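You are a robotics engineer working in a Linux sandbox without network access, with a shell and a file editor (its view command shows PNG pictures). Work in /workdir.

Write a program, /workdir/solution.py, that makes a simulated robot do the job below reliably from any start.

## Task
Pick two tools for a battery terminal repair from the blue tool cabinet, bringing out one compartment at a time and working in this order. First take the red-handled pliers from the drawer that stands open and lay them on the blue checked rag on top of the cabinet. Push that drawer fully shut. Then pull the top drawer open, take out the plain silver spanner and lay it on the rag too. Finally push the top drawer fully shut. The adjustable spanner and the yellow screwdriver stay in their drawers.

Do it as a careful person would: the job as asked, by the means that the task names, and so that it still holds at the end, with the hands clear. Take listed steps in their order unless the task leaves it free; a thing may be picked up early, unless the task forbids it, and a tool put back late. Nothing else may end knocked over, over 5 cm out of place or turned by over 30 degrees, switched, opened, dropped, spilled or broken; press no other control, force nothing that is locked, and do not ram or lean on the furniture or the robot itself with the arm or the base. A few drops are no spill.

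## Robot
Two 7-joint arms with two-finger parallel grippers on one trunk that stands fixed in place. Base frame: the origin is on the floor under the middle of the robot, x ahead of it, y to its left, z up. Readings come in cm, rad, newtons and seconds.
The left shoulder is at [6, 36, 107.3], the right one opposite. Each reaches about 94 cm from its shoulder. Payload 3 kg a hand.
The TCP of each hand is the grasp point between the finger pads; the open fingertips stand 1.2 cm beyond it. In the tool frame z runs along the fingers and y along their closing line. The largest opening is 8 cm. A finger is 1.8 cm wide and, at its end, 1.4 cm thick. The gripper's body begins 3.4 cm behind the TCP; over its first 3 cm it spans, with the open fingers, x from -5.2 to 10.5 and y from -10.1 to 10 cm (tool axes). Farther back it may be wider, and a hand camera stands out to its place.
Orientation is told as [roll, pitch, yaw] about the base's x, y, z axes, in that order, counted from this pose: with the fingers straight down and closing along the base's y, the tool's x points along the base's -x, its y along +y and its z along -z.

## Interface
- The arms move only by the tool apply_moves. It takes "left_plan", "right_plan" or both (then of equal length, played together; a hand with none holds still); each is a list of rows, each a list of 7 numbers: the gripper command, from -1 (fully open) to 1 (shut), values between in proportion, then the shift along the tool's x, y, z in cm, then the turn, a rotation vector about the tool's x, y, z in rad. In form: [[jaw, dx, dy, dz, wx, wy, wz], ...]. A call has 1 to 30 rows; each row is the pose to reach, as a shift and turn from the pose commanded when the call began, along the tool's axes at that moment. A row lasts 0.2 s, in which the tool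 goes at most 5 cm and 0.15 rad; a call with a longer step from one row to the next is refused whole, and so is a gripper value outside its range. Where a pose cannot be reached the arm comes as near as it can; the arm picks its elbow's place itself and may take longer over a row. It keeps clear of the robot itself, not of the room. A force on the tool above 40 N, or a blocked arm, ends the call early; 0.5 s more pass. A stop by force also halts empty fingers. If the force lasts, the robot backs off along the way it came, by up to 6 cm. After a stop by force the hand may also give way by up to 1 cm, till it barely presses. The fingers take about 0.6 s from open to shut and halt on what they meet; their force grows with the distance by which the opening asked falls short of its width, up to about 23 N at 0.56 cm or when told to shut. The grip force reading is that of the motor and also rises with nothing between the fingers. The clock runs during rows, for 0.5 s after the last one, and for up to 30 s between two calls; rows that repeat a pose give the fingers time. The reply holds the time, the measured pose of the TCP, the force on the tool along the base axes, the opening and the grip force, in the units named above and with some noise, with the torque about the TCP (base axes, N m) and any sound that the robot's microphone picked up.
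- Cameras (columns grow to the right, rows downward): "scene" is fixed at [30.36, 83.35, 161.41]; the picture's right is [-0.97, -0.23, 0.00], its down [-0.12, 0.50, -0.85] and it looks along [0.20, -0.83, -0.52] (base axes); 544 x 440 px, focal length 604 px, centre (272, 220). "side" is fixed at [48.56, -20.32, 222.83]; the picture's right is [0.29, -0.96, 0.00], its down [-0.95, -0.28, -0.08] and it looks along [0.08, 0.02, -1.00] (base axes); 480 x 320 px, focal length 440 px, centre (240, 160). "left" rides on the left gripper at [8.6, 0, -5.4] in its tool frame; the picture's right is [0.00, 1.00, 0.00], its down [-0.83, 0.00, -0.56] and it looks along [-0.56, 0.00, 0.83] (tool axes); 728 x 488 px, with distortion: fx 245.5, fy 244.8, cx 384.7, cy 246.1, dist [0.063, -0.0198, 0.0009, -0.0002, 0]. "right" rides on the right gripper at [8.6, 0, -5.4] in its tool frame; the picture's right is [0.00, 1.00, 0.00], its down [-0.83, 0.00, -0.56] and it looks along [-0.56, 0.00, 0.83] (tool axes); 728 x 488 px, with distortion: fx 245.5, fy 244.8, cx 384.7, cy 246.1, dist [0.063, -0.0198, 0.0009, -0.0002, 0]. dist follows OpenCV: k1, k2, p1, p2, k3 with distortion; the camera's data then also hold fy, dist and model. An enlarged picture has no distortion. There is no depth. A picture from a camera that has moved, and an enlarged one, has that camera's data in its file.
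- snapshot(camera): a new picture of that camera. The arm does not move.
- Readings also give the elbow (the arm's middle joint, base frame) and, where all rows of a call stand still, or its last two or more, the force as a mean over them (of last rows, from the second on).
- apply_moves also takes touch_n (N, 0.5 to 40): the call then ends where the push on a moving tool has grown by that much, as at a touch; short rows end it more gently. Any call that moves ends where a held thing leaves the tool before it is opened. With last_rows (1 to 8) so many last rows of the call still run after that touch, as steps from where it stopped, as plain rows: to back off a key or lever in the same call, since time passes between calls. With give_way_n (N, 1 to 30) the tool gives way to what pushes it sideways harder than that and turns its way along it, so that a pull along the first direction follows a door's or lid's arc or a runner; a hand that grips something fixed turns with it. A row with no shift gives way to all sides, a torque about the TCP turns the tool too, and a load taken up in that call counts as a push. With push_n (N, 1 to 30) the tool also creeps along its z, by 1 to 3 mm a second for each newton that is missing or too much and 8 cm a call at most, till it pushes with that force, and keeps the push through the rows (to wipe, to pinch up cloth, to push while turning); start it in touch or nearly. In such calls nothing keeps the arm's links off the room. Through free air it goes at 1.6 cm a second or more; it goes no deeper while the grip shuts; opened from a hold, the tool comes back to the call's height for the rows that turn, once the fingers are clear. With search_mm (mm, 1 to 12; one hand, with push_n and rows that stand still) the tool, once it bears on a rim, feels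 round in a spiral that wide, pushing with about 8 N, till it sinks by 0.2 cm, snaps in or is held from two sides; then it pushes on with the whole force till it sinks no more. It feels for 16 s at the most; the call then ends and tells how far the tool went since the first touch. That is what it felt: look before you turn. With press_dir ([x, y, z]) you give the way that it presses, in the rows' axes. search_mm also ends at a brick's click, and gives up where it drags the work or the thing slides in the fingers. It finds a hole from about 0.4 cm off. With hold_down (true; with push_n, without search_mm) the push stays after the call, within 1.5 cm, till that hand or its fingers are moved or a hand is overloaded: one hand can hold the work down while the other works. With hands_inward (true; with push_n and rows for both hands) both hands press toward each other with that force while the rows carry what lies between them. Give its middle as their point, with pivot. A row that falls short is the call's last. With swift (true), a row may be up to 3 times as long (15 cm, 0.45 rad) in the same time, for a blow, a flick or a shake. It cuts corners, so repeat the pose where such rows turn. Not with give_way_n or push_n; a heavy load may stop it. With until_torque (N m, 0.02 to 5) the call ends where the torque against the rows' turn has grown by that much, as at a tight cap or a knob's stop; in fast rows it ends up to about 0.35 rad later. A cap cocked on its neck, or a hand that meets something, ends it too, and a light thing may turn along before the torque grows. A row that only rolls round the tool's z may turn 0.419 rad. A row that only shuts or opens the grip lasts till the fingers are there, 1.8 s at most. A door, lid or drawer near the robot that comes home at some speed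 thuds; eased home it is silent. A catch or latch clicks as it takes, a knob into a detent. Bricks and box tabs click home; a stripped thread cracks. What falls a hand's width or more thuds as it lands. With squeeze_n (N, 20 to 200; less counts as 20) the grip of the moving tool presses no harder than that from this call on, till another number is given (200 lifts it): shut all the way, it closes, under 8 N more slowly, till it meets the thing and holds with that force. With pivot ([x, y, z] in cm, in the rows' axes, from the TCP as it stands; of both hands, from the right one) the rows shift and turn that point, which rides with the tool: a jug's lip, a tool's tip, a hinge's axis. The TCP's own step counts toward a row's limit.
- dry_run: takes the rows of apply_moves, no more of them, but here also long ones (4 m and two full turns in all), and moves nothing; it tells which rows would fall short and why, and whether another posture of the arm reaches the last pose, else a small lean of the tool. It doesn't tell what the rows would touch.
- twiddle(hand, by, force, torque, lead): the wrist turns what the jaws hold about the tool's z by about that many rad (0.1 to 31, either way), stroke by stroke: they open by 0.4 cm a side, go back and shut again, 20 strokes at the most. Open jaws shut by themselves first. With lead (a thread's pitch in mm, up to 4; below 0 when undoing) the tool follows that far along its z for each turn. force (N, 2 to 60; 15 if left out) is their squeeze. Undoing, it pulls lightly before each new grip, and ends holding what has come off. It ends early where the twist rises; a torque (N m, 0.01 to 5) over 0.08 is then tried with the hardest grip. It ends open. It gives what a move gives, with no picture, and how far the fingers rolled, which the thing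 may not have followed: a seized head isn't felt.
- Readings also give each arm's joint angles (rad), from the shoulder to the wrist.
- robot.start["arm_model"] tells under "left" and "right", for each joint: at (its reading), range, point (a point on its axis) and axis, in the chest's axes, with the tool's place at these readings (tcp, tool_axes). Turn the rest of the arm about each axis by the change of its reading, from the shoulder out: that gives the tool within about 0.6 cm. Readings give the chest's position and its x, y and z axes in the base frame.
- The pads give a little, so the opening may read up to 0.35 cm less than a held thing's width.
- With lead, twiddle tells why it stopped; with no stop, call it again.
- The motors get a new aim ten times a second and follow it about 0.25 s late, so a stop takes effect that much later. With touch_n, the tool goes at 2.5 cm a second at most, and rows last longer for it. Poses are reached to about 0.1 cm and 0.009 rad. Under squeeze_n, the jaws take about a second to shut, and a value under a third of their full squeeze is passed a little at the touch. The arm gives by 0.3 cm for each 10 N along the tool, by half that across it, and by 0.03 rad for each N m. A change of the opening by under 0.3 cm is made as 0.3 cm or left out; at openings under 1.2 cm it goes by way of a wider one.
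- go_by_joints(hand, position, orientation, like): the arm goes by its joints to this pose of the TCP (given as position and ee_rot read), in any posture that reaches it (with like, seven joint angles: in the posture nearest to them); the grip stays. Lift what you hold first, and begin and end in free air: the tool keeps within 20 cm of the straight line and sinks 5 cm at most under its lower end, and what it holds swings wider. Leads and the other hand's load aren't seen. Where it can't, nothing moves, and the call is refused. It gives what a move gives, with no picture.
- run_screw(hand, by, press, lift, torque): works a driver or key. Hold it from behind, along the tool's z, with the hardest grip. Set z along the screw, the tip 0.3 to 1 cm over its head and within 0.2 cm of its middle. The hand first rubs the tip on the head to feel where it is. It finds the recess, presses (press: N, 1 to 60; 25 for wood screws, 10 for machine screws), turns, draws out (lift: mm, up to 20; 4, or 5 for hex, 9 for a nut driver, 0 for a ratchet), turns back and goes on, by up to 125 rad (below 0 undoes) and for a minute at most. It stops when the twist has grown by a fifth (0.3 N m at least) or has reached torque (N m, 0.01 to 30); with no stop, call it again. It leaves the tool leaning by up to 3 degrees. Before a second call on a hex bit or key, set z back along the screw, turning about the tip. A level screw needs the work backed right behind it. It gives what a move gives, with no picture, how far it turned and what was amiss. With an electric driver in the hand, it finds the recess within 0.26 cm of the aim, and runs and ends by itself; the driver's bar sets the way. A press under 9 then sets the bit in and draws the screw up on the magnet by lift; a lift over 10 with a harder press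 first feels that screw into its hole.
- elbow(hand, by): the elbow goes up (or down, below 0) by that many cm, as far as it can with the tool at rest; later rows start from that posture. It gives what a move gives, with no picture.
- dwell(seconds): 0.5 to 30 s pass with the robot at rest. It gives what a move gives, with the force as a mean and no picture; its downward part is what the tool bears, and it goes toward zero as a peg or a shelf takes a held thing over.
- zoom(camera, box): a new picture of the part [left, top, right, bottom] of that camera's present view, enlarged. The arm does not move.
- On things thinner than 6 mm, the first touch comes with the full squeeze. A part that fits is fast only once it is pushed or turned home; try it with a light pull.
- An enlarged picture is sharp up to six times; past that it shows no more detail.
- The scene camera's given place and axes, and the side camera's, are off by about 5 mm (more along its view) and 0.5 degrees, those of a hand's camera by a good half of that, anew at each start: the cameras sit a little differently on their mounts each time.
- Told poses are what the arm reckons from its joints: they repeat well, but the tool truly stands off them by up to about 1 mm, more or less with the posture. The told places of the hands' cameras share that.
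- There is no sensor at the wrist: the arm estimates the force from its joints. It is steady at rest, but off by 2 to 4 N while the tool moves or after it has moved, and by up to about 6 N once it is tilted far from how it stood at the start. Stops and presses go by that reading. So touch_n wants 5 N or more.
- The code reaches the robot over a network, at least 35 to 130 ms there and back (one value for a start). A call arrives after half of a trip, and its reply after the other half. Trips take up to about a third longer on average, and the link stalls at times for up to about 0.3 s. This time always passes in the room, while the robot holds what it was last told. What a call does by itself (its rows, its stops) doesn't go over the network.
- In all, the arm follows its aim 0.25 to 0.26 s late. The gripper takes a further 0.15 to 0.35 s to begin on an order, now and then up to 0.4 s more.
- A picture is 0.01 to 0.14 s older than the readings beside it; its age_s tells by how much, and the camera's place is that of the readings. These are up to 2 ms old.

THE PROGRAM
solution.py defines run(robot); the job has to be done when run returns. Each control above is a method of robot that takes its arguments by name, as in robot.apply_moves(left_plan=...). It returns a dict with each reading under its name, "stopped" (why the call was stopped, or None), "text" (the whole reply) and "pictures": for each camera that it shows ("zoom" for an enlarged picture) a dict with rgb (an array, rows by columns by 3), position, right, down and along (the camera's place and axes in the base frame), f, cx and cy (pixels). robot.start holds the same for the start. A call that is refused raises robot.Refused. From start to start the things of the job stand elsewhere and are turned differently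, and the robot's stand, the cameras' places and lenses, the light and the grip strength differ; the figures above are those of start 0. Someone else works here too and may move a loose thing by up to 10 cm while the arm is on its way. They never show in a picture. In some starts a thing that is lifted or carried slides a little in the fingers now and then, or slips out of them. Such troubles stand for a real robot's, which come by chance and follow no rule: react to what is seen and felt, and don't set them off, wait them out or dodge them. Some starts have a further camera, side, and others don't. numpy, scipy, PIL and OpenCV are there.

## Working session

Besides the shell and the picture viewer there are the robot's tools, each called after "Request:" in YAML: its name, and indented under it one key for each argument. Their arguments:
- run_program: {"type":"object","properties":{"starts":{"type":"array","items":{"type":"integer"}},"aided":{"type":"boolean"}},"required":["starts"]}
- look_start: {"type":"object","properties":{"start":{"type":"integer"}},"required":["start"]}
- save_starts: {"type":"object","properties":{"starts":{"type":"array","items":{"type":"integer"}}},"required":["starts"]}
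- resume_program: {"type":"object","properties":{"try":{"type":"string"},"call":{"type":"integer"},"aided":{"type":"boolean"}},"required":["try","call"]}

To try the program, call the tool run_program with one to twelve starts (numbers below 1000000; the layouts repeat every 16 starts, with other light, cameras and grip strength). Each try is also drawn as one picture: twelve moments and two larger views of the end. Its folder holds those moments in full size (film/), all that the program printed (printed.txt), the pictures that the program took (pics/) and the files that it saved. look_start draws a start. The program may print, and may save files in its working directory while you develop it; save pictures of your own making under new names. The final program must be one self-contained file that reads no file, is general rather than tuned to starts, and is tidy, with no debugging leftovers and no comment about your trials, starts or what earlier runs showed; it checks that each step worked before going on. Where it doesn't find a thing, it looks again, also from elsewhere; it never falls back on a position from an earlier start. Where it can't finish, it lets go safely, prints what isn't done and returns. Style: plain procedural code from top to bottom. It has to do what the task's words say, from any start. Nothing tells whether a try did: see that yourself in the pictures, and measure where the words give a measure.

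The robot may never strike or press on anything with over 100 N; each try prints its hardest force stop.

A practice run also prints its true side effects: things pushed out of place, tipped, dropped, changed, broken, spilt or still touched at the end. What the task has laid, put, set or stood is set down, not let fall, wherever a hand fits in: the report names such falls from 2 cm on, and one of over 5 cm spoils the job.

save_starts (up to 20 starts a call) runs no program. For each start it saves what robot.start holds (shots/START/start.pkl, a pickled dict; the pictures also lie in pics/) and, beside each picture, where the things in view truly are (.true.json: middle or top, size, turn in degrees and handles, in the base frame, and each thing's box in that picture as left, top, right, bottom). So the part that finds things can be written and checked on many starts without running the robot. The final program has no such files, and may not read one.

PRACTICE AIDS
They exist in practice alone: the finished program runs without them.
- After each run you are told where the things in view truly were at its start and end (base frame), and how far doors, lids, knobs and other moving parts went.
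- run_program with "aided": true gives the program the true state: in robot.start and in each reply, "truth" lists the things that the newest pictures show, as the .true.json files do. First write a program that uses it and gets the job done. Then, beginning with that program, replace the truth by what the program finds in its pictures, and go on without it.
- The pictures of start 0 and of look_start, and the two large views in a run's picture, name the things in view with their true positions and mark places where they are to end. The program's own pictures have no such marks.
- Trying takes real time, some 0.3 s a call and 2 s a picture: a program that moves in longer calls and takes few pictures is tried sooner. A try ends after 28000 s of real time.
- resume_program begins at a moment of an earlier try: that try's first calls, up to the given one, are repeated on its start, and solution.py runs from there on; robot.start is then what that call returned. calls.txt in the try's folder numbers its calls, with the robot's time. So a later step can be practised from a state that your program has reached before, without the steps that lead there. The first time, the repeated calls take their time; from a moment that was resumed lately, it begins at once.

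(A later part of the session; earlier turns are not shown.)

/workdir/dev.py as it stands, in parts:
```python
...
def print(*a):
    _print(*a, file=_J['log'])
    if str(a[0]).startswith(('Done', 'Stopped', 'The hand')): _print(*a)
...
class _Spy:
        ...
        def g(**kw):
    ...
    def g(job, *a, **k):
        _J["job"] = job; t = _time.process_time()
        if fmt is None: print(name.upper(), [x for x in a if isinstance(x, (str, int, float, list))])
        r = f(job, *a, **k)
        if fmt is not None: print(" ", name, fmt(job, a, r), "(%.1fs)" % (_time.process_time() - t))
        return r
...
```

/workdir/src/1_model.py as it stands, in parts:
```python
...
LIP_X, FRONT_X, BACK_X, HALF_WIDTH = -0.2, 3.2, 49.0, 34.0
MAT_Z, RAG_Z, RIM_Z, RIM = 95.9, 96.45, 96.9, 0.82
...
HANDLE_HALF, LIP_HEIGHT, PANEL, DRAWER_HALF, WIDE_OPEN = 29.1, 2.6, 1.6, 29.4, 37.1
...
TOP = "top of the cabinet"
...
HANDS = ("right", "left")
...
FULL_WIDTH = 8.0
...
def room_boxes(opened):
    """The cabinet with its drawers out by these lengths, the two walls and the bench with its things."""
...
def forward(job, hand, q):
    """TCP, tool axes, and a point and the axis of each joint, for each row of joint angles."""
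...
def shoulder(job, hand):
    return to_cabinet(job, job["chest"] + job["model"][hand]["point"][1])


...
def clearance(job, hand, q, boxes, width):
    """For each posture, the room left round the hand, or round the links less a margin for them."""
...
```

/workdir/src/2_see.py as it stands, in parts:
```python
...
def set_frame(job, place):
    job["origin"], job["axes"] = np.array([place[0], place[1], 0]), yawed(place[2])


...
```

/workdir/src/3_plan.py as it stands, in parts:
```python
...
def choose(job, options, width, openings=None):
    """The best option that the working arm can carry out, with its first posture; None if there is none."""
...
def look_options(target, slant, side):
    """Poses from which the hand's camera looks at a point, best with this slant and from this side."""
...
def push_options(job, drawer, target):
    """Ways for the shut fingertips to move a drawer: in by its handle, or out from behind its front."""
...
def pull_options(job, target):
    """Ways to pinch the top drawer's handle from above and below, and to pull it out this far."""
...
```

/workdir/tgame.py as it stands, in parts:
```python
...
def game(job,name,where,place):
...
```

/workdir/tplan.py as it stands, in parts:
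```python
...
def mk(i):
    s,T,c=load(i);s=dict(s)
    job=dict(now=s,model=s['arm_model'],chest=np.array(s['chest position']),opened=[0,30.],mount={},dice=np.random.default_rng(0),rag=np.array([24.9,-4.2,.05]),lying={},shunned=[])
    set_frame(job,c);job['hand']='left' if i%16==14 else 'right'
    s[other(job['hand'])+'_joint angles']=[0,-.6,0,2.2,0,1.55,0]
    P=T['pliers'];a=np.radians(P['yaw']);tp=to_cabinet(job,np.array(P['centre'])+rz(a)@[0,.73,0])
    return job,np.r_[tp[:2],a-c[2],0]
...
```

View /workdir/tmp/m.png

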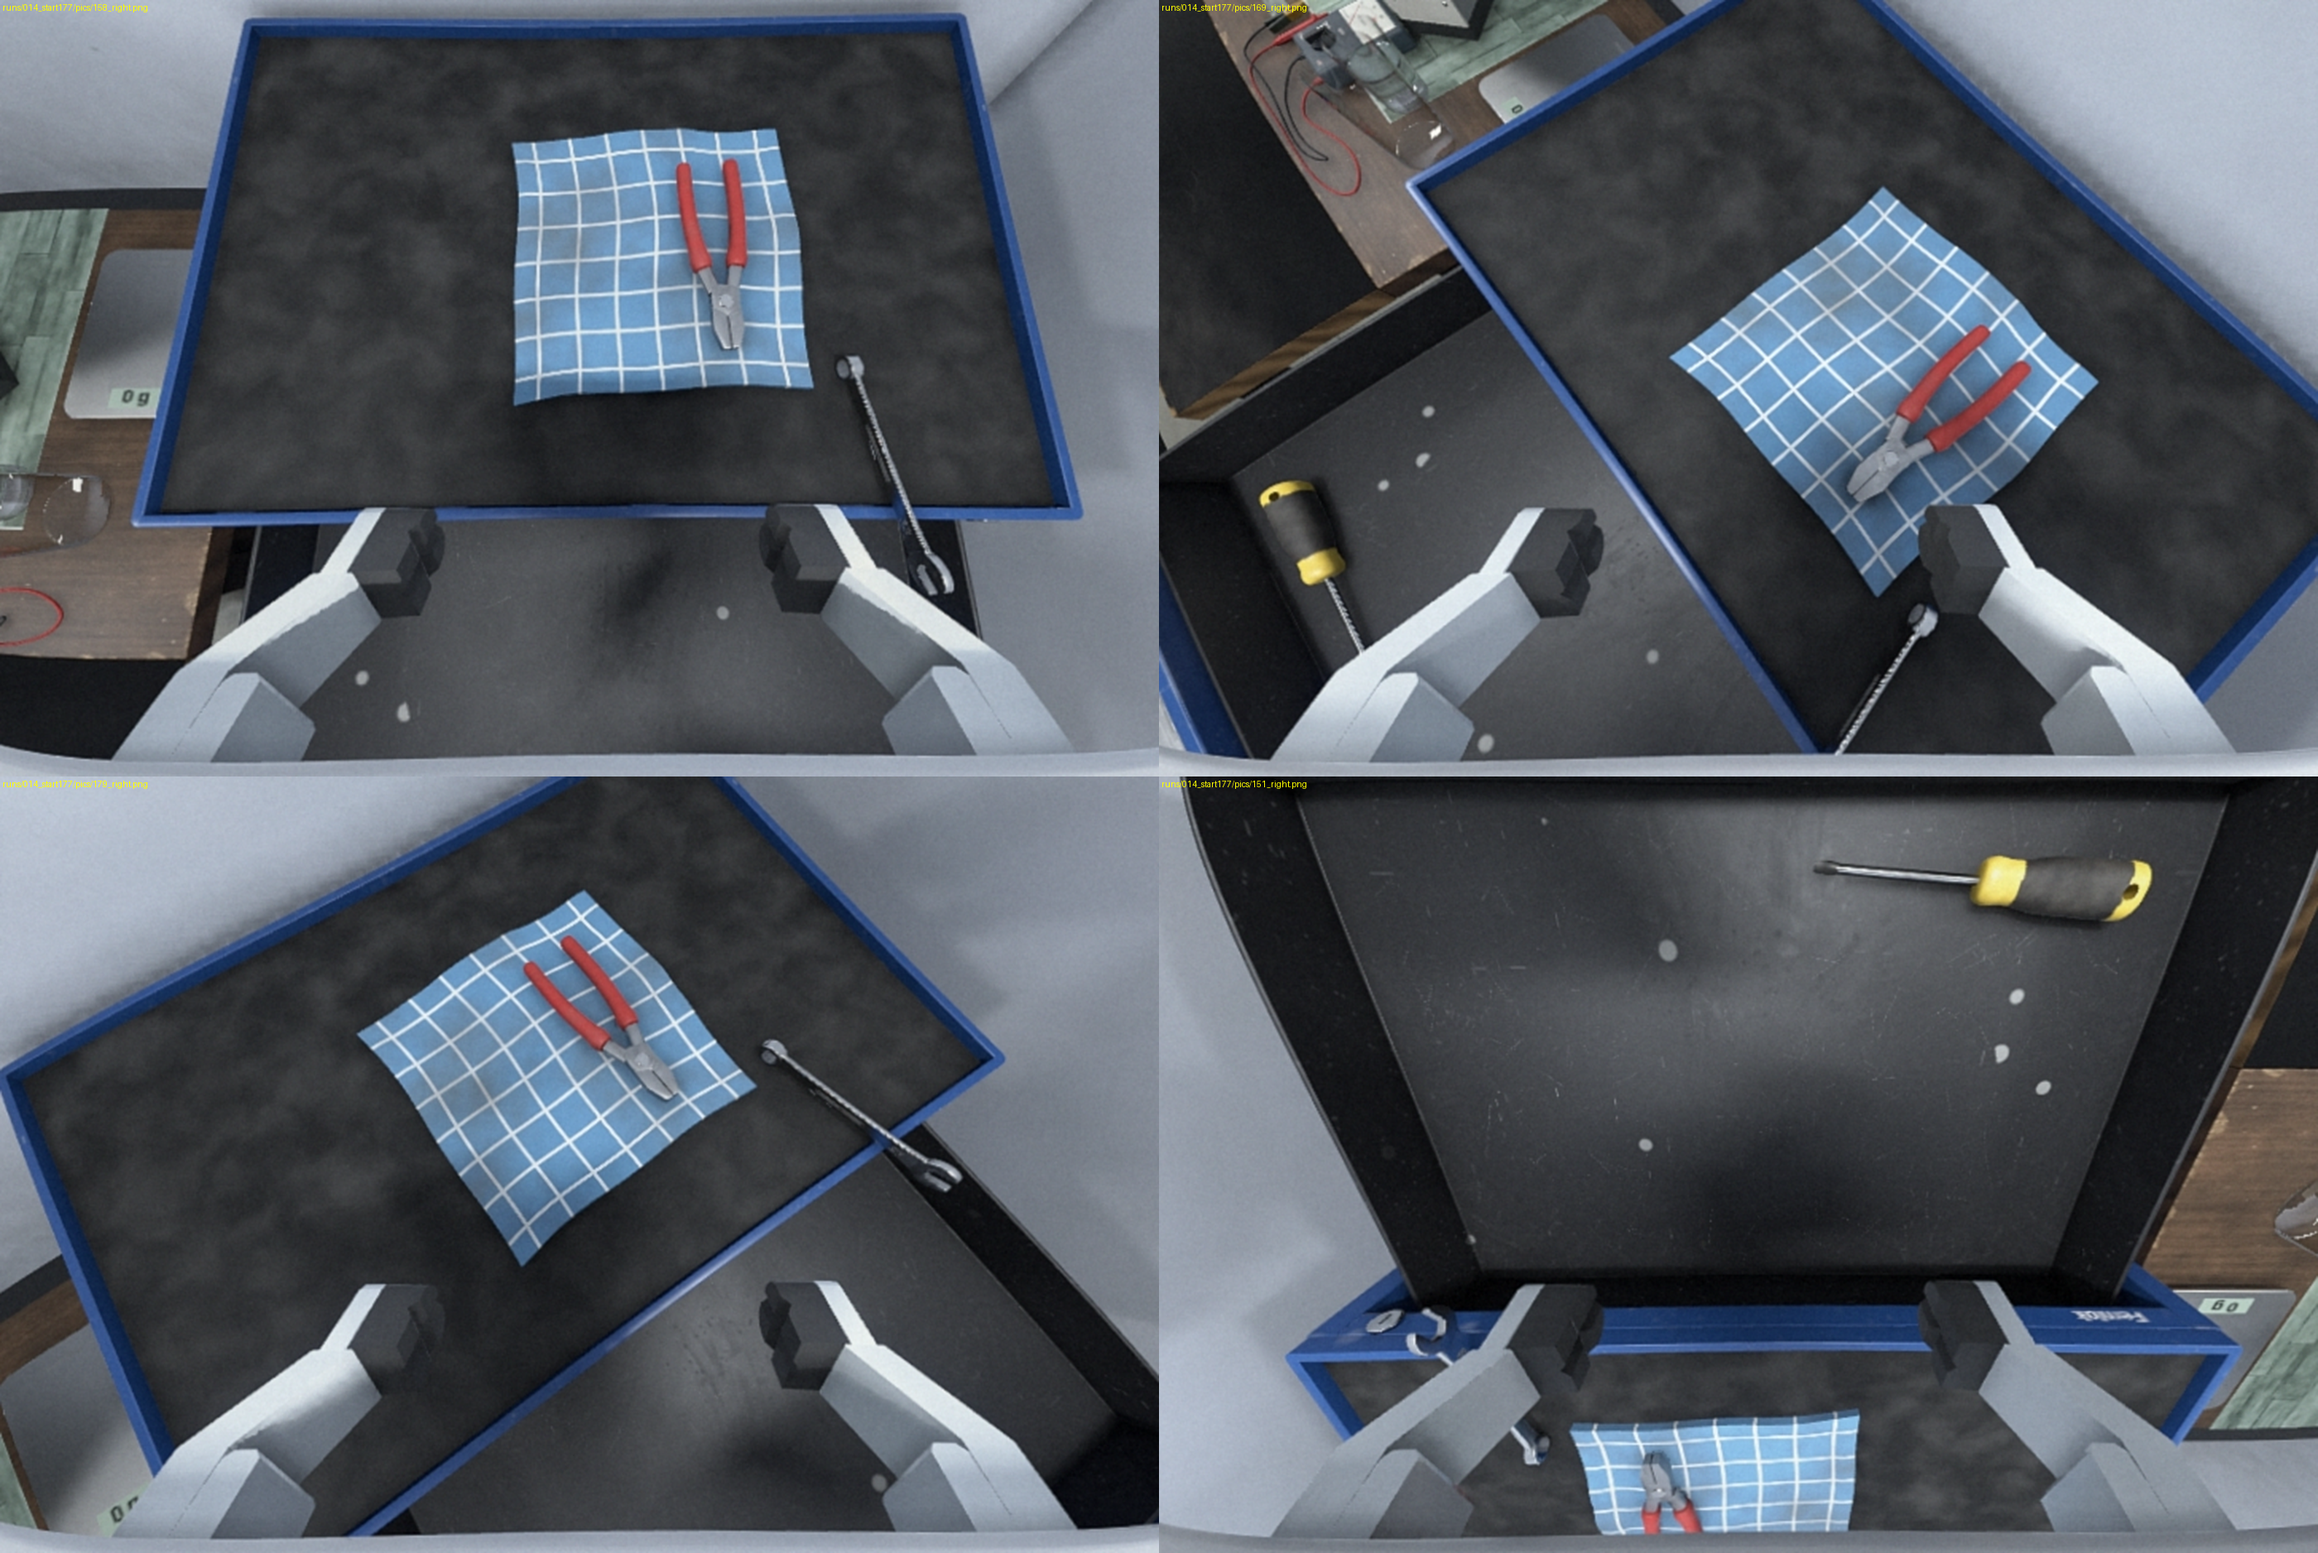

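```bash
cd /workdir; cat > tstand.py <<'E'
from tgame import *
def parkq(job,hand):
    postures = np.array([(swing, -0.6, 0, 2.2, 0, 1.55, 0) for swing in np.arange(-0.9, 0.91, 0.15)])
    tcp = forward(job, hand, postures)[0]
    room = clearance(job, hand, postures, room_boxes((WIDE_OPEN, WIDE_OPEN)), FULL_WIDTH)
    apart = np.linalg.norm(tcp[:, :2] - (-10, 0), axis=1)
    merit = np.minimum(room, 5) + 0.1 * np.minimum(apart, 56) - 0.1 * abs(postures[:, 0])
    return postures[merit.argmax()]
def mks(c):
    job,_=mk(0); set_frame(job,c)
    job['hand']=min(HANDS, key=lambda hand: np.linalg.norm(shoulder(job, hand)[:2] - (BACK_X / 2, 0)))
    for h in HANDS: job['now'][h+'_joint angles']=parkq(job,h)
    return job
ok=lambda c:'-' if c is None else 'ok'
stands=eval(sys.argv[1])
for x,y,a in stands:
    c=np.array([x,y,np.radians(a)]); job=mks(c); job['opened']=[0,0]; r=[job['hand'], shoulder(job,job['hand'])[:2]]
    for target in WIDE_OPEN - np.array([0, 3, 7, 12, 18]):
        ch=choose(job,pull_options(job,target),7,[[0,0]]*2+[[target,0]]*3)
        if ch is not None: break
    r+=['pull',ok(ch),round(target)]
    job['opened']=[target,0]; r+=['widen',ok(choose(job,push_options(job,0,WIDE_OPEN+.01),0,[[target,0]]*3+[[WIDE_OPEN,0]]*3))]
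    job['opened']=[0,30]; r+=[ok(choose(job,push_options(job,1,WIDE_OPEN),0,[[0,30]]*3+[[0,WIDE_OPEN]]*3))]
    job['opened']=[WIDE_OPEN,0]; r+=['shut',ok(choose(job,push_options(job,0,0),0,[[WIDE_OPEN,0]]*3+[[0,0]]*3))]
    job['opened']=[0,WIDE_OPEN]; r+=[ok(choose(job,push_options(job,1,0),0,[[0,WIDE_OPEN]]*3+[[0,0]]*3))]
    r+=['look']
    for t,s in (((3.2,0,83.75),.6),((-26.5,0,83.75),.1),((22,0,RAG_Z),.45),((-14,0,72.95),.2)): r+=[ok(choose(job,look_options(np.array(t),s,0),8))]
    print((x,y,a),*r,flush=True)
    for pl in ((-7,11,2.76,0),(-1,8,-1.27,0),(-18,7,1.03,0)):
        job=mks(c); job['lying']={'adjustable spanner':(1,np.array([-8.2,-14,4.76]))}; g=game(job,'pliers',1,pl); print('     P',g[0],g[1][-1],len(g[1]),end='')
    print()
    for pl in ((-9.6,-22.2,-2.91,0),(-14.8,-20.6,-1.1,0),(-22,-6,.75,0)):
        job=mks(c); job['opened']=[WIDE_OPEN,0]; job['lying']={'screwdriver':(0,np.array([-26,14,-1.66])),'pliers':(TOP,np.array([24,-9.4 ,.05]))}; g=game(job,'spanner',0,pl); print('     S',g[0],g[1][-1],len(g[1]),end='')
    print(flush=True)
E
(python3 tstand.py "[(54.3,-8,0),(54.3,-18,0),(59.3,-28,0),(64.3,-23,0),(69.3,-28,0),(74.3,-8,0),(74.3,-18,0),(64.3,-38,0)]" > tmp/s1.txt &  python3 tstand.py "[(66.7,43.4,45),(56.7,38,45),(61.7,53,45),(66,33,45),(66,20,22),(70,30,30),(60,-50,-30),(55,60,60)]" > tmp/s2.txt; wait); cat tmp/s1.txt tmp/s2.txt
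```

```text
(54.3, -8, 0) right [-48.31 -27.99] pull ok 30 widen ok ok shut ok ok look ok ok ok ok
     P True carry(u0 v0 t0.0 c0.0) 1     P True carry(u-2 v0 t0.6L c1.2) 2     P True carry(u0 v0 t0.0 c0.2) 3
     S True carry(u0 v0 t0.0 c0.6) 2     S True carry(u0 v0 t0.0 c0.5) 1     S True carry(u2 v0 t0.0L c0.4) 1
(54.3, -18, 0) right [-48.31 -17.99] pull ok 30 widen ok ok shut ok ok look ok ok ok ok
     P True carry(u0 v0 t0.0 c0.0) 1     P True carry(u-2 v0 t0.6L c1.2) 2     P True carry(u0 v0 t0.0L c0.0) 3
     S True carry(u-2 v0 t0.0 c0.4) 2     S True carry(u2 v0 t0.0 c0.8) 1     S True carry(u0 v0 t0.0 c0.1) 2
(59.3, -28, 0) right [-53.31  -7.99] pull ok 34 widen ok ok shut ok - look ok ok ok ok
     P True carry(u0 v0 t0.0 c0.5) 1     P True carry(u-2 v0 t0.6L c1.2) 2     P True carry(u-2 v0 t0.0 c0.3) 3
     S True carry(u-2 v0 t0.0L c1.4) 2     S True carry(u0 v0 t0.0 c1.4) 1     S True carry(u2 v0 t0.0L c1.4) 2
(64.3, -23, 0) right [-58.31 -12.99] pull ok 37 widen ok ok shut ok ok look ok ok ok ok
     P True carry(u0 v0 t0.2 c0.7) 1     P True carry(u-2 v0 t0.6L c1.2) 2     P True carry(u0 v0 t0.2L c0.8) 3
     S True carry(u-2 v0 t0.2L c0.7) 2     S True carry(u-2 v0 t0.2 c1.1) 1     S True carry(u0 v0 t0.2 c0.8) 1
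(69.3, -28, 0) right [-63.31  -7.99] pull ok 37 widen ok ok shut ok ok look ok ok ok ok
     P True carry(u0 v0 t0.6L c0.9) 1     P True carry(u-2 v0 t0.6L c1.2) 2     P True carry(u0 v0 t0.3L c1.0) 3
     S True carry(u2 v0 t0.3 c2.4) 2     S True carry(u-2 v0 t0.3 c2.4) 1     S True carry(u2 v0 t0.3L c2.4) 2
(74.3, -8, 0) right [-68.31 -27.99] pull ok 37 widen ok ok shut ok ok look ok ok ok ok
     P True carry(u5 v0 t0.6L c4.3) 2     P True carry(u-4 v0 t0.6L c3.3) 3     P True carry(u5 v0 t0.5L c4.3) 3
     S True carry(u0 v0 t0.3 c6.6) 2     S True carry(u0 v0 t0.3L c6.7) 1     S True carry(u0 v0 t0.3 c6.6) 2
(74.3, -18, 0) right [-68.31 -17.99] pull ok 37 widen ok ok shut ok ok look ok ok ok ok
     P True carry(u5 v0 t0.6L c3.9) 2     P True carry(u-2 v0 t0.6L c1.6) 2     P True carry(u5 v0 t0.5L c4.2) 3
     S True carry(u0 v0 t0.3 c6.6) 2     S True carry(u-4 v0 t0.6L c3.4) 2     S True carry(u4 v0 t0.6L c3.4) 2
(64.3, -38, 0) right [-58.31   2.01] pull ok 34 widen ok ok shut ok ok look ok ok ok ok
     P True carry(u0 v0 t0.2 c0.7) 1     P True carry(u-2 v0 t0.6L c1.6) 2     P True carry(u-2 v0 t0.2 c0.6) 3
     S True carry(u2 v0 t0.2 c1.7) 2     S True carry(u0 v0 t0.2 c1.9) 1     S True carry(u0 v0 t0.2L c1.9) 1
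(66.7, 43.4, 45) left [-48.15  37.7 ] pull ok 37 widen ok ok shut ok ok look ok ok ok ok
     P True carry(u0 v0 t0.2 c0.3) 1     P True carry(u0 v0 t0.2L c0.3) 3     P True carry(u-2 v0 t0.2L c0.6) 3
     S True carry(u0 v0 t0.2 c1.7) 2     S True carry(u0 v0 t0.2 c1.6) 1     S True carry(u0 v0 t0.2L c1.6) 1
(56.7, 38, 45) left [-37.26  34.45] pull ok 37 widen ok ok shut ok ok look ok ok ok ok
     P True carry(u0 v0 t0.0 c0.6) 1     P True carry(u0 v0 t0.2L c0.3) 3     P True carry(u-2 v0 t0.2 c0.8) 3
     S True carry(u0 v0 t0.0L c1.1) 2     S True carry(u0 v0 t0.0 c1.1) 1     S True carry(u0 v0 t0.0L c1.1) 1
(61.7, 53, 45) left [-51.41  27.38] pull ok 37 widen ok ok shut ok ok look ok ok ok ok
     P True carry(u0 v0 t0.2 c0.5) 1     P True carry(u-2 v0 t0.5L c1.5) 2     P True carry(u0 v0 t0.2L c0.8) 3
     S True carry(u0 v0 t0.2 c1.4) 2     S True carry(u0 v0 t0.2L c1.4) 1     S True carry(u0 v0 t0.2L c1.4) 1
(66, 33, 45) left [-40.31  44.56] pull ok 37 widen ok ok shut ok ok look ok ok ok ok
     P True carry(u0 v0 t0.0 c0.6) 1     P True carry(u0 v0 t0.2L c0.3) 3     P True carry(u0 v0 t0.2L c0.5) 3
     S True carry(u2 v0 t0.0L c1.4) 2     S True carry(u0 v0 t0.2 c1.4) 1     S True carry(u0 v0 t0.2L c1.4) 1
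(66, 20, 22) left [-49.64  37.32] pull ok 37 widen ok ok shut ok ok look ok ok ok ok
     P True carry(u0 v0 t0.2 c0.9) 1     P True carry(u0 v0 t0.3L c0.5) 3     P True carry(u-2 v0 t0.3L c0.8) 3
     S True carry(u0 v0 t0.3 c1.6) 2     S True carry(u0 v0 t0.3 c1.8) 1     S True carry(u0 v0 t0.2L c1.8) 1
(70, 30, 30) left [-52.43  37.21] pull ok 37 widen ok ok shut ok ok look ok ok ok ok
     P True carry(u0 v0 t0.2 c1.1) 1     P True carry(u-2 v0 t0.5L c1.0) 2     P True carry(u-2 v0 t0.2L c1.4) 3
     S True carry(u0 v0 t0.3L c1.8) 2     S True carry(u-2 v0 t0.3 c1.8) 1     S True carry(u2 v0 t0.5L c2.6) 1
(60, -50, -30) right [-53.78 -14.87] pull ok 37 widen ok ok shut ok ok look ok ok ok ok
     P True carry(u0 v0 t0.2 c0.3) 1     P True carry(u-2 v0 t0.6L c1.2) 2     P True carry(u0 v0 t0.2L c0.3) 3
     S True carry(u2 v0 t0.0 c0.4) 2     S True carry(u2 v0 t0.3 c0.9) 1     S True carry(u2 v0 t0.0L c0.4) 1
(55, 60, 60) left [-45.28  30.45] pull ok 37 widen ok ok shut ok ok look ok ok ok ok
     P True carry(u0 v0 t0.0 c0.0) 1     P True carry(u0 v0 t0.0L c0.0) 3     P True carry(u-4 v0 t0.2L c2.3) 3
     S True carry(u0 v0 t0.0 c1.1) 2     S True carry(u0 v0 t0.0 c1.1) 1     S True carry(u0 v0 t0.0L c1.1) 1
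```

```bash
cd /workdir && cat build.sh && wc -l src/*.py && ./build.sh final && wc -l solution.py && cat src/1_model.py
```

```text
#!/bin/bash
cd /workdir
if [ "$1" = final ]; then cat src/[1-5]_*.py > solution.py; else cat src/[1-5]_*.py dev.py > solution.py; fi
python3 -m pyflakes solution.py 2>/dev/null; python3 -c "exec(open('/workdir/solution.py').read())"; wc -l solution.py
  312 src/1_model.py
  294 src/2_see.py
  254 src/3_plan.py
   99 src/4_move.py
  286 src/5_job.py
 1245 total
1245 solution.py
1245 solution.py
"""Bring the pliers and the spanner from the tool cabinet onto the rag, one drawer at a time.

Lengths are in cm and angles in rad. Once the cabinet is found, all places are in its own frame:
x runs into the cabinet, y to the left and z up, from the floor under the middle of a shut handle.
The dict `job` carries the robot, its last readings and all that has been seen so far.
"""
from functools import partial
from itertools import product

import cv2
import numpy as np
from scipy.optimize import least_squares
from scipy.spatial.transform import Rotation

# The cabinet. Drawer 0 is the top one and drawer 1 the one under it.
LIP_X, FRONT_X, BACK_X, HALF_WIDTH = -0.2, 3.2, 49.0, 34.0
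MAT_Z, RAG_Z, RIM_Z, RIM = 95.9, 96.45, 96.9, 0.82
HANDLE_Z, FLOOR_Z = (92.85, 82.05), (83.75, 72.95)
HANDLE_HALF, LIP_HEIGHT, PANEL, DRAWER_HALF, WIDE_OPEN = 29.1, 2.6, 1.6, 29.4, 37.1
DRAWER_NAME = ("top drawer", "second drawer")
TOP = "top of the cabinet"
EDGE_X = {0: FRONT_X, 1: LIP_X, TOP: np.inf}
RAG_HALF = 12.0

# Each tool in its own frame, u along it and v to either side. "paint" lists strokes (u0, v0, u1, v1,
# radius) by colour; "grips" lists (u, width there, doubt), the doubt growing with the distance from the
# balance point; "rakes" lists places (u, v) of the TCP at which one or both open fingers, in line with
# the tool, get behind it; "backs" lists places (u, v, height) on it that a fingertip can press on;
# "spreads" are the angles by which each half may stand open round the joint.
TOOLS = {
    "pliers": dict(
        half=(8.7, 2.7), height=1.7, opening=8.0, spreads=(0, 0.12, 0.24),
        grips=[(0.3, 4.7, 0), (-1.8, 5.1, 0.3), (-4.0, 5.4, 2), (4.8, 2.5, 3), (-6.5, 5.4, 4)],
        rakes=[(0, 4.0), (-2.5, 4.0), (10, 2.6), (-9, 0)],
        backs=[(4.2, 0, 1.3), (-3.5, 2.05, 1.3), (-3.5, -2.05, 1.3)],
        paint=dict(red=[(-7.8, 2.05, -3.5, 2.05, 0.65), (-3.5, 2.05, 1.0, 1.55, 0.65)],
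                   steel=[(4.2, 0, 7.6, 0, 1.15)])),
    "spanner": dict(
        half=(8.8, 1.5), height=1.0, opening=5.0, spreads=(0,),
        grips=[(0.3, 1.3, 0), (-2.0, 1.2, 0.3), (2.5, 1.4, 0.3), (-4.2, 1.2, 2), (4.2, 1.5, 2),
               (-7.2, 2.6, 5), (7.2, 2.6, 5)],
        rakes=[(0, 2.1), (-1.5, 2.1), (1.5, 2.2), (-10.3, 2.1), (10.3, 2.2)],
        backs=[(u, 0, 0.6) for u in (-5.5, -2.5, 0, 2.5, 5.5)],
        paint=dict(steel=[(-6.4, 0, 3.0, 0, 0.6), (3.0, 0, 6.2, 0, 0.75),
                          (6.9, 0.8, 8.1, 1.0, 0.5), (-7.2, 0.7, -8.1, 0.7, 0.25)])),
    "adjustable spanner": dict(
        half=(10.4, 2.8), height=1.6, spreads=(0,),
        paint=dict(steel=[(-9.4, 0, 4.0, 0, 1.0), (6.2, 0, 7.5, 0, 2.4)])),
    "screwdriver": dict(
        half=(10.7, 1.8), height=3.2, spreads=(0,),
        paint=dict(yellow=[(-10.0, 0, -10.0, 0.9, 0.7), (-1.3, 0, -1.3, 0.2, 1.25)],
                   steel=[(0.5, 0, 8.8, 0, 0.3)])),
}
JOINT_U = 3.7
STAYS_IN = ("screwdriver", "adjustable spanner")

# The robot. Boxes are (x0, x1, y0, y1, z0, z1); those of its stand are in the base frame.
HANDS = ("right", "left")
DOWN = np.diag([-1.0, 1.0, -1.0])
STAND = np.array([(-23, 18, -53, 53, 0, 74), (-18, -10, -4, 4, 0, 200),
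                  (-9, 14, 28, 44, 74, 114), (-9, 14, -44, -28, 74, 114)], float)
ARM_LENGTH, WRIST_BACK, WRIST_SIDE = 71.7, 20.7, 8.8
ARM_BALLS = 10
CAMERA_AT = np.array([8.7, 0.0, -5.4])
VIEW_SLANT = 0.36
FULL_WIDTH = 8.0
LIKELY_POSTURES = (-1.5, -1.0, -1.2, 1.0, -2.2, 0.6, -3.3), (1.5, 1.0, 1.2, 2.7, 2.2, 2.8, 1.8)
QUARTERS = np.arange(4) * np.pi / 2
LEANS = [(tilt, 0) for tilt in (0, 0.18, 0.33)] + [(tilt, np.pi) for tilt in (0, 0.2, 0.35, 0.47, 0.58)]
DEEP_LEANS = [(0.43, 0), (0.52, 0), (0.85, np.pi)]
CARRY_HEIGHT = 3.5
STOPOVER = 6.0
FAIR_FIT, SURE_FIT = 0.33, 0.55
LEAST_GAP = 0.3
SHUT_WITHIN = 0.9


# ---------------------------------------------------------------- geometry

def turn(axis, angle):
    """Rotation matrices about a unit axis, one for each angle."""
    k = np.cross(np.eye(3), axis)
    angle = np.asarray(angle, float)[..., None, None]
    return np.eye(3) + np.sin(angle) * k + (1 - np.cos(angle)) * (k @ k)


def yawed(angle):
    return turn((0, 0, 1), angle)


def wrap(angle):
    return (angle + np.pi) % (2 * np.pi) - np.pi


def attitude(heading, tilt, spin):
    """Tool axes with the fingers tilted from straight down toward a heading and spun about their own line.
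    The camera trails with no spin and leads with half a turn."""
    return Rotation.from_euler("zyz", (spin, -tilt, heading)).as_matrix() @ DOWN


def station(position, axes):
    """A pose as one array: the tool's three axes and then the TCP, as columns."""
    return np.column_stack([axes, position])


def shifted(pose, shift):
    return station(pose[:, 3] + shift, pose[:, :3])


def steps_between(start, end, length, angle):
    """Even steps from one pose up to another, of at most this length and angle; also for stacks of poses."""
    shift = end[..., 3:] - start[..., 3:]
    twist = Rotation.from_matrix(end[..., :3] @ np.swapaxes(start[..., :3], -1, -2)).as_rotvec()
    count = int(max(np.linalg.norm(shift, axis=-2).max() / length, np.linalg.norm(twist, axis=-1).max() / angle)) + 1
    return [np.concatenate([Rotation.from_rotvec(twist * part).as_matrix() @ start[..., :3],
                            start[..., 3:] + shift * part], -1) for part in np.arange(1, count + 1) / count]


def leading_tip(axes, way):
    """From the TCP to the spot of the shut fingertips that stands out most along a direction."""
    return axes @ ((0.9, 1.3, 1.2) * np.clip(8 * (np.asarray(way, float) @ axes), (-1, -1, 1), 1))


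def outline(name, place):
    """Points (x, y) round a tool that lies at a place (x, y, yaw, spread)."""
    u, v = TOOLS[name]["half"]
    points = np.array(list(product(np.linspace(-u, u, 7), (-v, v))))
    return place[:2] + points @ yawed(place[2])[:2, :2].T


def inside(points, place, half):
    """By how much points lie inside a rectangle of these half sides at a place (x, y, yaw)."""
    return np.min(half - abs((points[..., :2] - place[:2]) @ yawed(place[2])[:2, :2]), -1)


def to_base(job, points):
    return np.asarray(points, float) @ job["axes"].T + job["origin"]


def to_cabinet(job, points):
    return (np.asarray(points, float) - job["origin"]) @ job["axes"]


def surface(where):
    return RAG_Z if where == TOP else FLOOR_Z[where]


def drawer_front(job, drawer):
    """The x of the inner face of a drawer's front."""
    return FRONT_X + PANEL - job["opened"][drawer]


def room_boxes(opened):
    """The cabinet with its drawers out by these lengths, the two walls and the bench with its things."""
    boxes = [(FRONT_X, BACK_X, -HALF_WIDTH, HALF_WIDTH, HANDLE_Z[0], MAT_Z),
             (FRONT_X, FRONT_X + RIM, -HALF_WIDTH, HALF_WIDTH, HANDLE_Z[0], RIM_Z),
             (FRONT_X, BACK_X, DRAWER_HALF, HALF_WIDTH, 0, RIM_Z),
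             (FRONT_X, BACK_X, -HALF_WIDTH, -DRAWER_HALF, 0, RIM_Z),
             (LIP_X, BACK_X, -HALF_WIDTH, HALF_WIDTH, 0, FLOOR_Z[1] - 1.4),
             (-150, 70, -70, -45, 0, 250), (50.5, 70, -70, 150, 0, 250),
             (-45, 50, 43, 150, 0, 80), (-5, 50, 48, 150, 0, 105)]
    for out, high, floor in zip(opened, HANDLE_Z, FLOOR_Z):
        front, low = FRONT_X - out, floor - 1.3
        boxes += [(LIP_X - out, front, -HANDLE_HALF, HANDLE_HALF, high - LIP_HEIGHT, high),
                  (front, front + PANEL, -31.3, 31.3, low, high + 0.1),
                  (front, 5, DRAWER_HALF, 30.5, low, high - 2.1),
                  (front, 5, -30.5, -DRAWER_HALF, low, high - 2.1),
                  (front, front + 41, -30, 30, low, floor)]
    return np.array(boxes, float)


def obstacles(job, opened):
    """The room's boxes, and a row of small ones over each tool that is to be left alone."""
    boxes = list(room_boxes(opened))
    for name, (where, place) in job["lying"].items():
        (u, v), floor = TOOLS[name]["half"], surface(where)
        for along in np.linspace(v - u, u - v, 7):
            x, y = place[0] + along * np.cos(place[2]), place[1] + along * np.sin(place[2])
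            boxes.append((x - v, x + v, y - v, y + v, floor, floor + TOOLS[name]["height"] + 0.6))
    return np.array(boxes)


def box_gap(points, boxes):
    """Distance of each point from the nearest box, below zero inside one."""
    x, y, z = np.moveaxis(points, -1, 0).astype(np.float32)
    gap = np.full(x.shape, 99, np.float32)
    for x0, x1, y0, y1, z0, z1 in boxes.astype(np.float32):
        d = np.maximum(x0 - x, x - x1), np.maximum(y0 - y, y - y1), np.maximum(z0 - z, z - z1)
        outside = np.sqrt(sum(np.maximum(k, 0) ** 2 for k in d))
        gap = np.minimum(gap, outside + np.minimum(np.maximum(np.maximum(d[0], d[1]), d[2]), 0))
    return gap


def ball_gap(points, balls):
    """Distance of each point from the nearest of the balls (x, y, z, radius)."""
    gap = np.full(points.shape[:-1], 99.0)
    for ball in balls:
        gap = np.minimum(gap, np.linalg.norm(points - ball[:3], axis=-1) - ball[3])
    return gap


# ---------------------------------------------------------------- the arm's model

def forward(job, hand, q):
    """TCP, tool axes, and a point and the axis of each joint, for each row of joint angles."""
    model = job["model"][hand]
    rot, shift = job["axes"].T[None], to_cabinet(job, job["chest"])[None]
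    points, axes = [], []
    for j in range(7):
        axis, point = np.array(model["axis"][j]), np.array(model["point"][j])
        axis = axis / np.linalg.norm(axis)
        at = rot @ point + shift
        rot = rot @ turn(axis, q[:, j] - model["at"][j])
        shift = at - rot @ point
        points.append(rot @ point + shift)
        axes.append(rot @ axis)
    tool = rot @ Rotation.from_matrix(model["tool_axes"]).as_matrix()
    return rot @ model["tcp"] + shift, tool, np.stack(points, 1), np.stack(axes, 1)


def joint_range(job, hand):
    """The joints' limits, less a margin; the elbow also keeps short of full stretch and of a tight fold."""
    low, high = np.array(job["model"][hand]["range"]).T
    low[3], high[3] = 0.45, 2.9
    return low + 0.13, high - 0.13


def inverse(job, hand, poses, q, steps):
    """Joint angles near q that reach the poses, and by how much each one misses."""
    low, high = joint_range(job, hand)
    for step in range(steps + 1):
        tcp, tool, points, hinges = forward(job, hand, q)
        twist = Rotation.from_matrix(poses[..., :3] @ tool.transpose(0, 2, 1)).as_rotvec()
        error = np.concatenate([(poses[..., 3] - tcp) / 30, twist], 1)[..., None]
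        miss = 30 * np.linalg.norm(error, axis=(1, 2))
        if step == steps or miss.max() < 0.02:
            return q, miss
        jacobian = np.concatenate([np.cross(hinges, tcp[:, None] - points) / 30, hinges], 2)
        pull = (jacobian @ error)[..., 0]
        jacobian[((q <= low) & (pull < 0)) | ((q >= high) & (pull > 0))] = 0
        damped = jacobian.transpose(0, 2, 1) @ jacobian + 0.002 * np.eye(6)
        change = (jacobian @ np.linalg.solve(damped, error))[..., 0]
        q = np.clip(q + change / np.maximum(1, abs(change).max(1, keepdims=True) / 0.4), low, high)


def shoulder(job, hand):
    return to_cabinet(job, job["chest"] + job["model"][hand]["point"][1])


def within_reach(job, hand, poses):
    """For each pose, whether the wrist would lie within the arm's length."""
    span = poses[..., 3] - WRIST_BACK * poses[..., 2] - shoulder(job, hand)
    along = np.sum(span * poses[..., 2], -1)
    across = np.sqrt(np.sum(span ** 2, -1) - along ** 2)
    return np.hypot(along, across - WRIST_SIDE) < ARM_LENGTH


def hand_balls(width):
    """Balls in the tool frame that cover wrist, gripper and camera. The fingers' ones come last and
    stop short of the tips, so that a touch that is meant does not count as a collision."""
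    balls = [(x, y, -4.6, 1.2) for x in (-0.9, 0.9) for y in np.linspace(-8.9, 8.9, 9)]
    balls += [(0, y, -7.8, 2.8) for y in np.linspace(-7.5, 7.5, 5)] + [(0, y, -12.5, 3.5) for y in (-6.8, 6.8)]
    balls += [(-4.2, y, z, 1.25) for y in (-1, 1) for z in (-5.8, -6.9)] + [(9.3, 0, -6.5, 2.0), (6, 0, -8, 1.2)]
    balls += [(0, 0, z, 4.8) for z in (-14, -17.5, -21, -24.5)]
    balls += [(0, s * (width / 2 + out), z, 1.0) for out, z in ((1.6, -2.8), (0.9, -1.0)) for s in (-1, 1)]
    return np.array(balls, float)


def robot_balls(job, hand, q, carried):
    """Centres and radii of the balls that cover one arm's links and, after them, the carried ones."""
    tcp, tool, points, hinges = forward(job, hand, q)
    root, upper, elbow, wrist = points[:, 1], points[:, 2], points[:, 3], points[:, 5]
    forearm = 38.4 * hinges[:, 4] * np.sign(np.sum(hinges[:, 4] * (wrist - elbow), 1, keepdims=True))
    links = [root + part * (upper - root) for part in (0.5, 0.8)]
    links += [elbow + side * hinges[:, 3] for side in (-6, 6)]
    links += [wrist - part * forearm for part in (0.85, 0.6)]
    links += [wrist - part * forearm + side * hinges[:, 5] for part in (0.3, 0) for side in (-6.5, 6.5)]
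    centres = np.concatenate([np.stack(links, 1), tcp[:, None] + carried[..., :3] @ tool.transpose(0, 2, 1)], 1)
    return centres, np.r_[7, 7, 6.5, 6.5, 6.5, 6.5, 5, 5, 5.5, 5.5, carried[:, 3]]


def joints(job, hand):
    return np.array(job["now"][hand + "_joint angles"], float)


def hand_pose(job, hand):
    axes = Rotation.from_euler("xyz", job["now"][hand + "_ee_rot"]).as_matrix() @ DOWN
    return station(to_cabinet(job, job["now"][hand + "_position"]), job["axes"].T @ axes)


def standing_balls(job, hand):
    """The balls (x, y, z, radius) of an arm as it stands now, with its fingertips."""
    width = job["now"][hand + "_width"]
    tips = [(0, s * (width / 2 + 0.7), 0.3, 1.2) for s in (-1, 1)]
    centres, radii = robot_balls(job, hand, joints(job, hand)[None], np.r_[hand_balls(width), tips])
    return np.c_[centres[0], radii]


def other(hand):
    return HANDS[1 - HANDS.index(hand)]


def clearance(job, hand, q, boxes, width):
    """For each posture, the room left round the hand, or round the links less a margin for them."""
    centres, radii = robot_balls(job, hand, q.reshape(-1, 7), hand_balls(width))
    gap = box_gap(centres, boxes) - radii
    gap[:, :ARM_BALLS] -= 1.5
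    own = np.minimum(box_gap(to_base(job, centres[:, 4:]), STAND),
                     ball_gap(centres[:, 4:], standing_balls(job, other(hand))[np.r_[:ARM_BALLS, 28:45]]))
    upper_arm = np.linalg.norm(centres[:, ARM_BALLS:, None] - centres[:, None, :2], axis=-1).min(2) - 7
    own[:, ARM_BALLS - 4:] = np.minimum(own[:, ARM_BALLS - 4:], upper_arm)
    return np.minimum(gap.min(1), (own - radii[4:]).min(1) - 1.5).reshape(q.shape[:-1])
```

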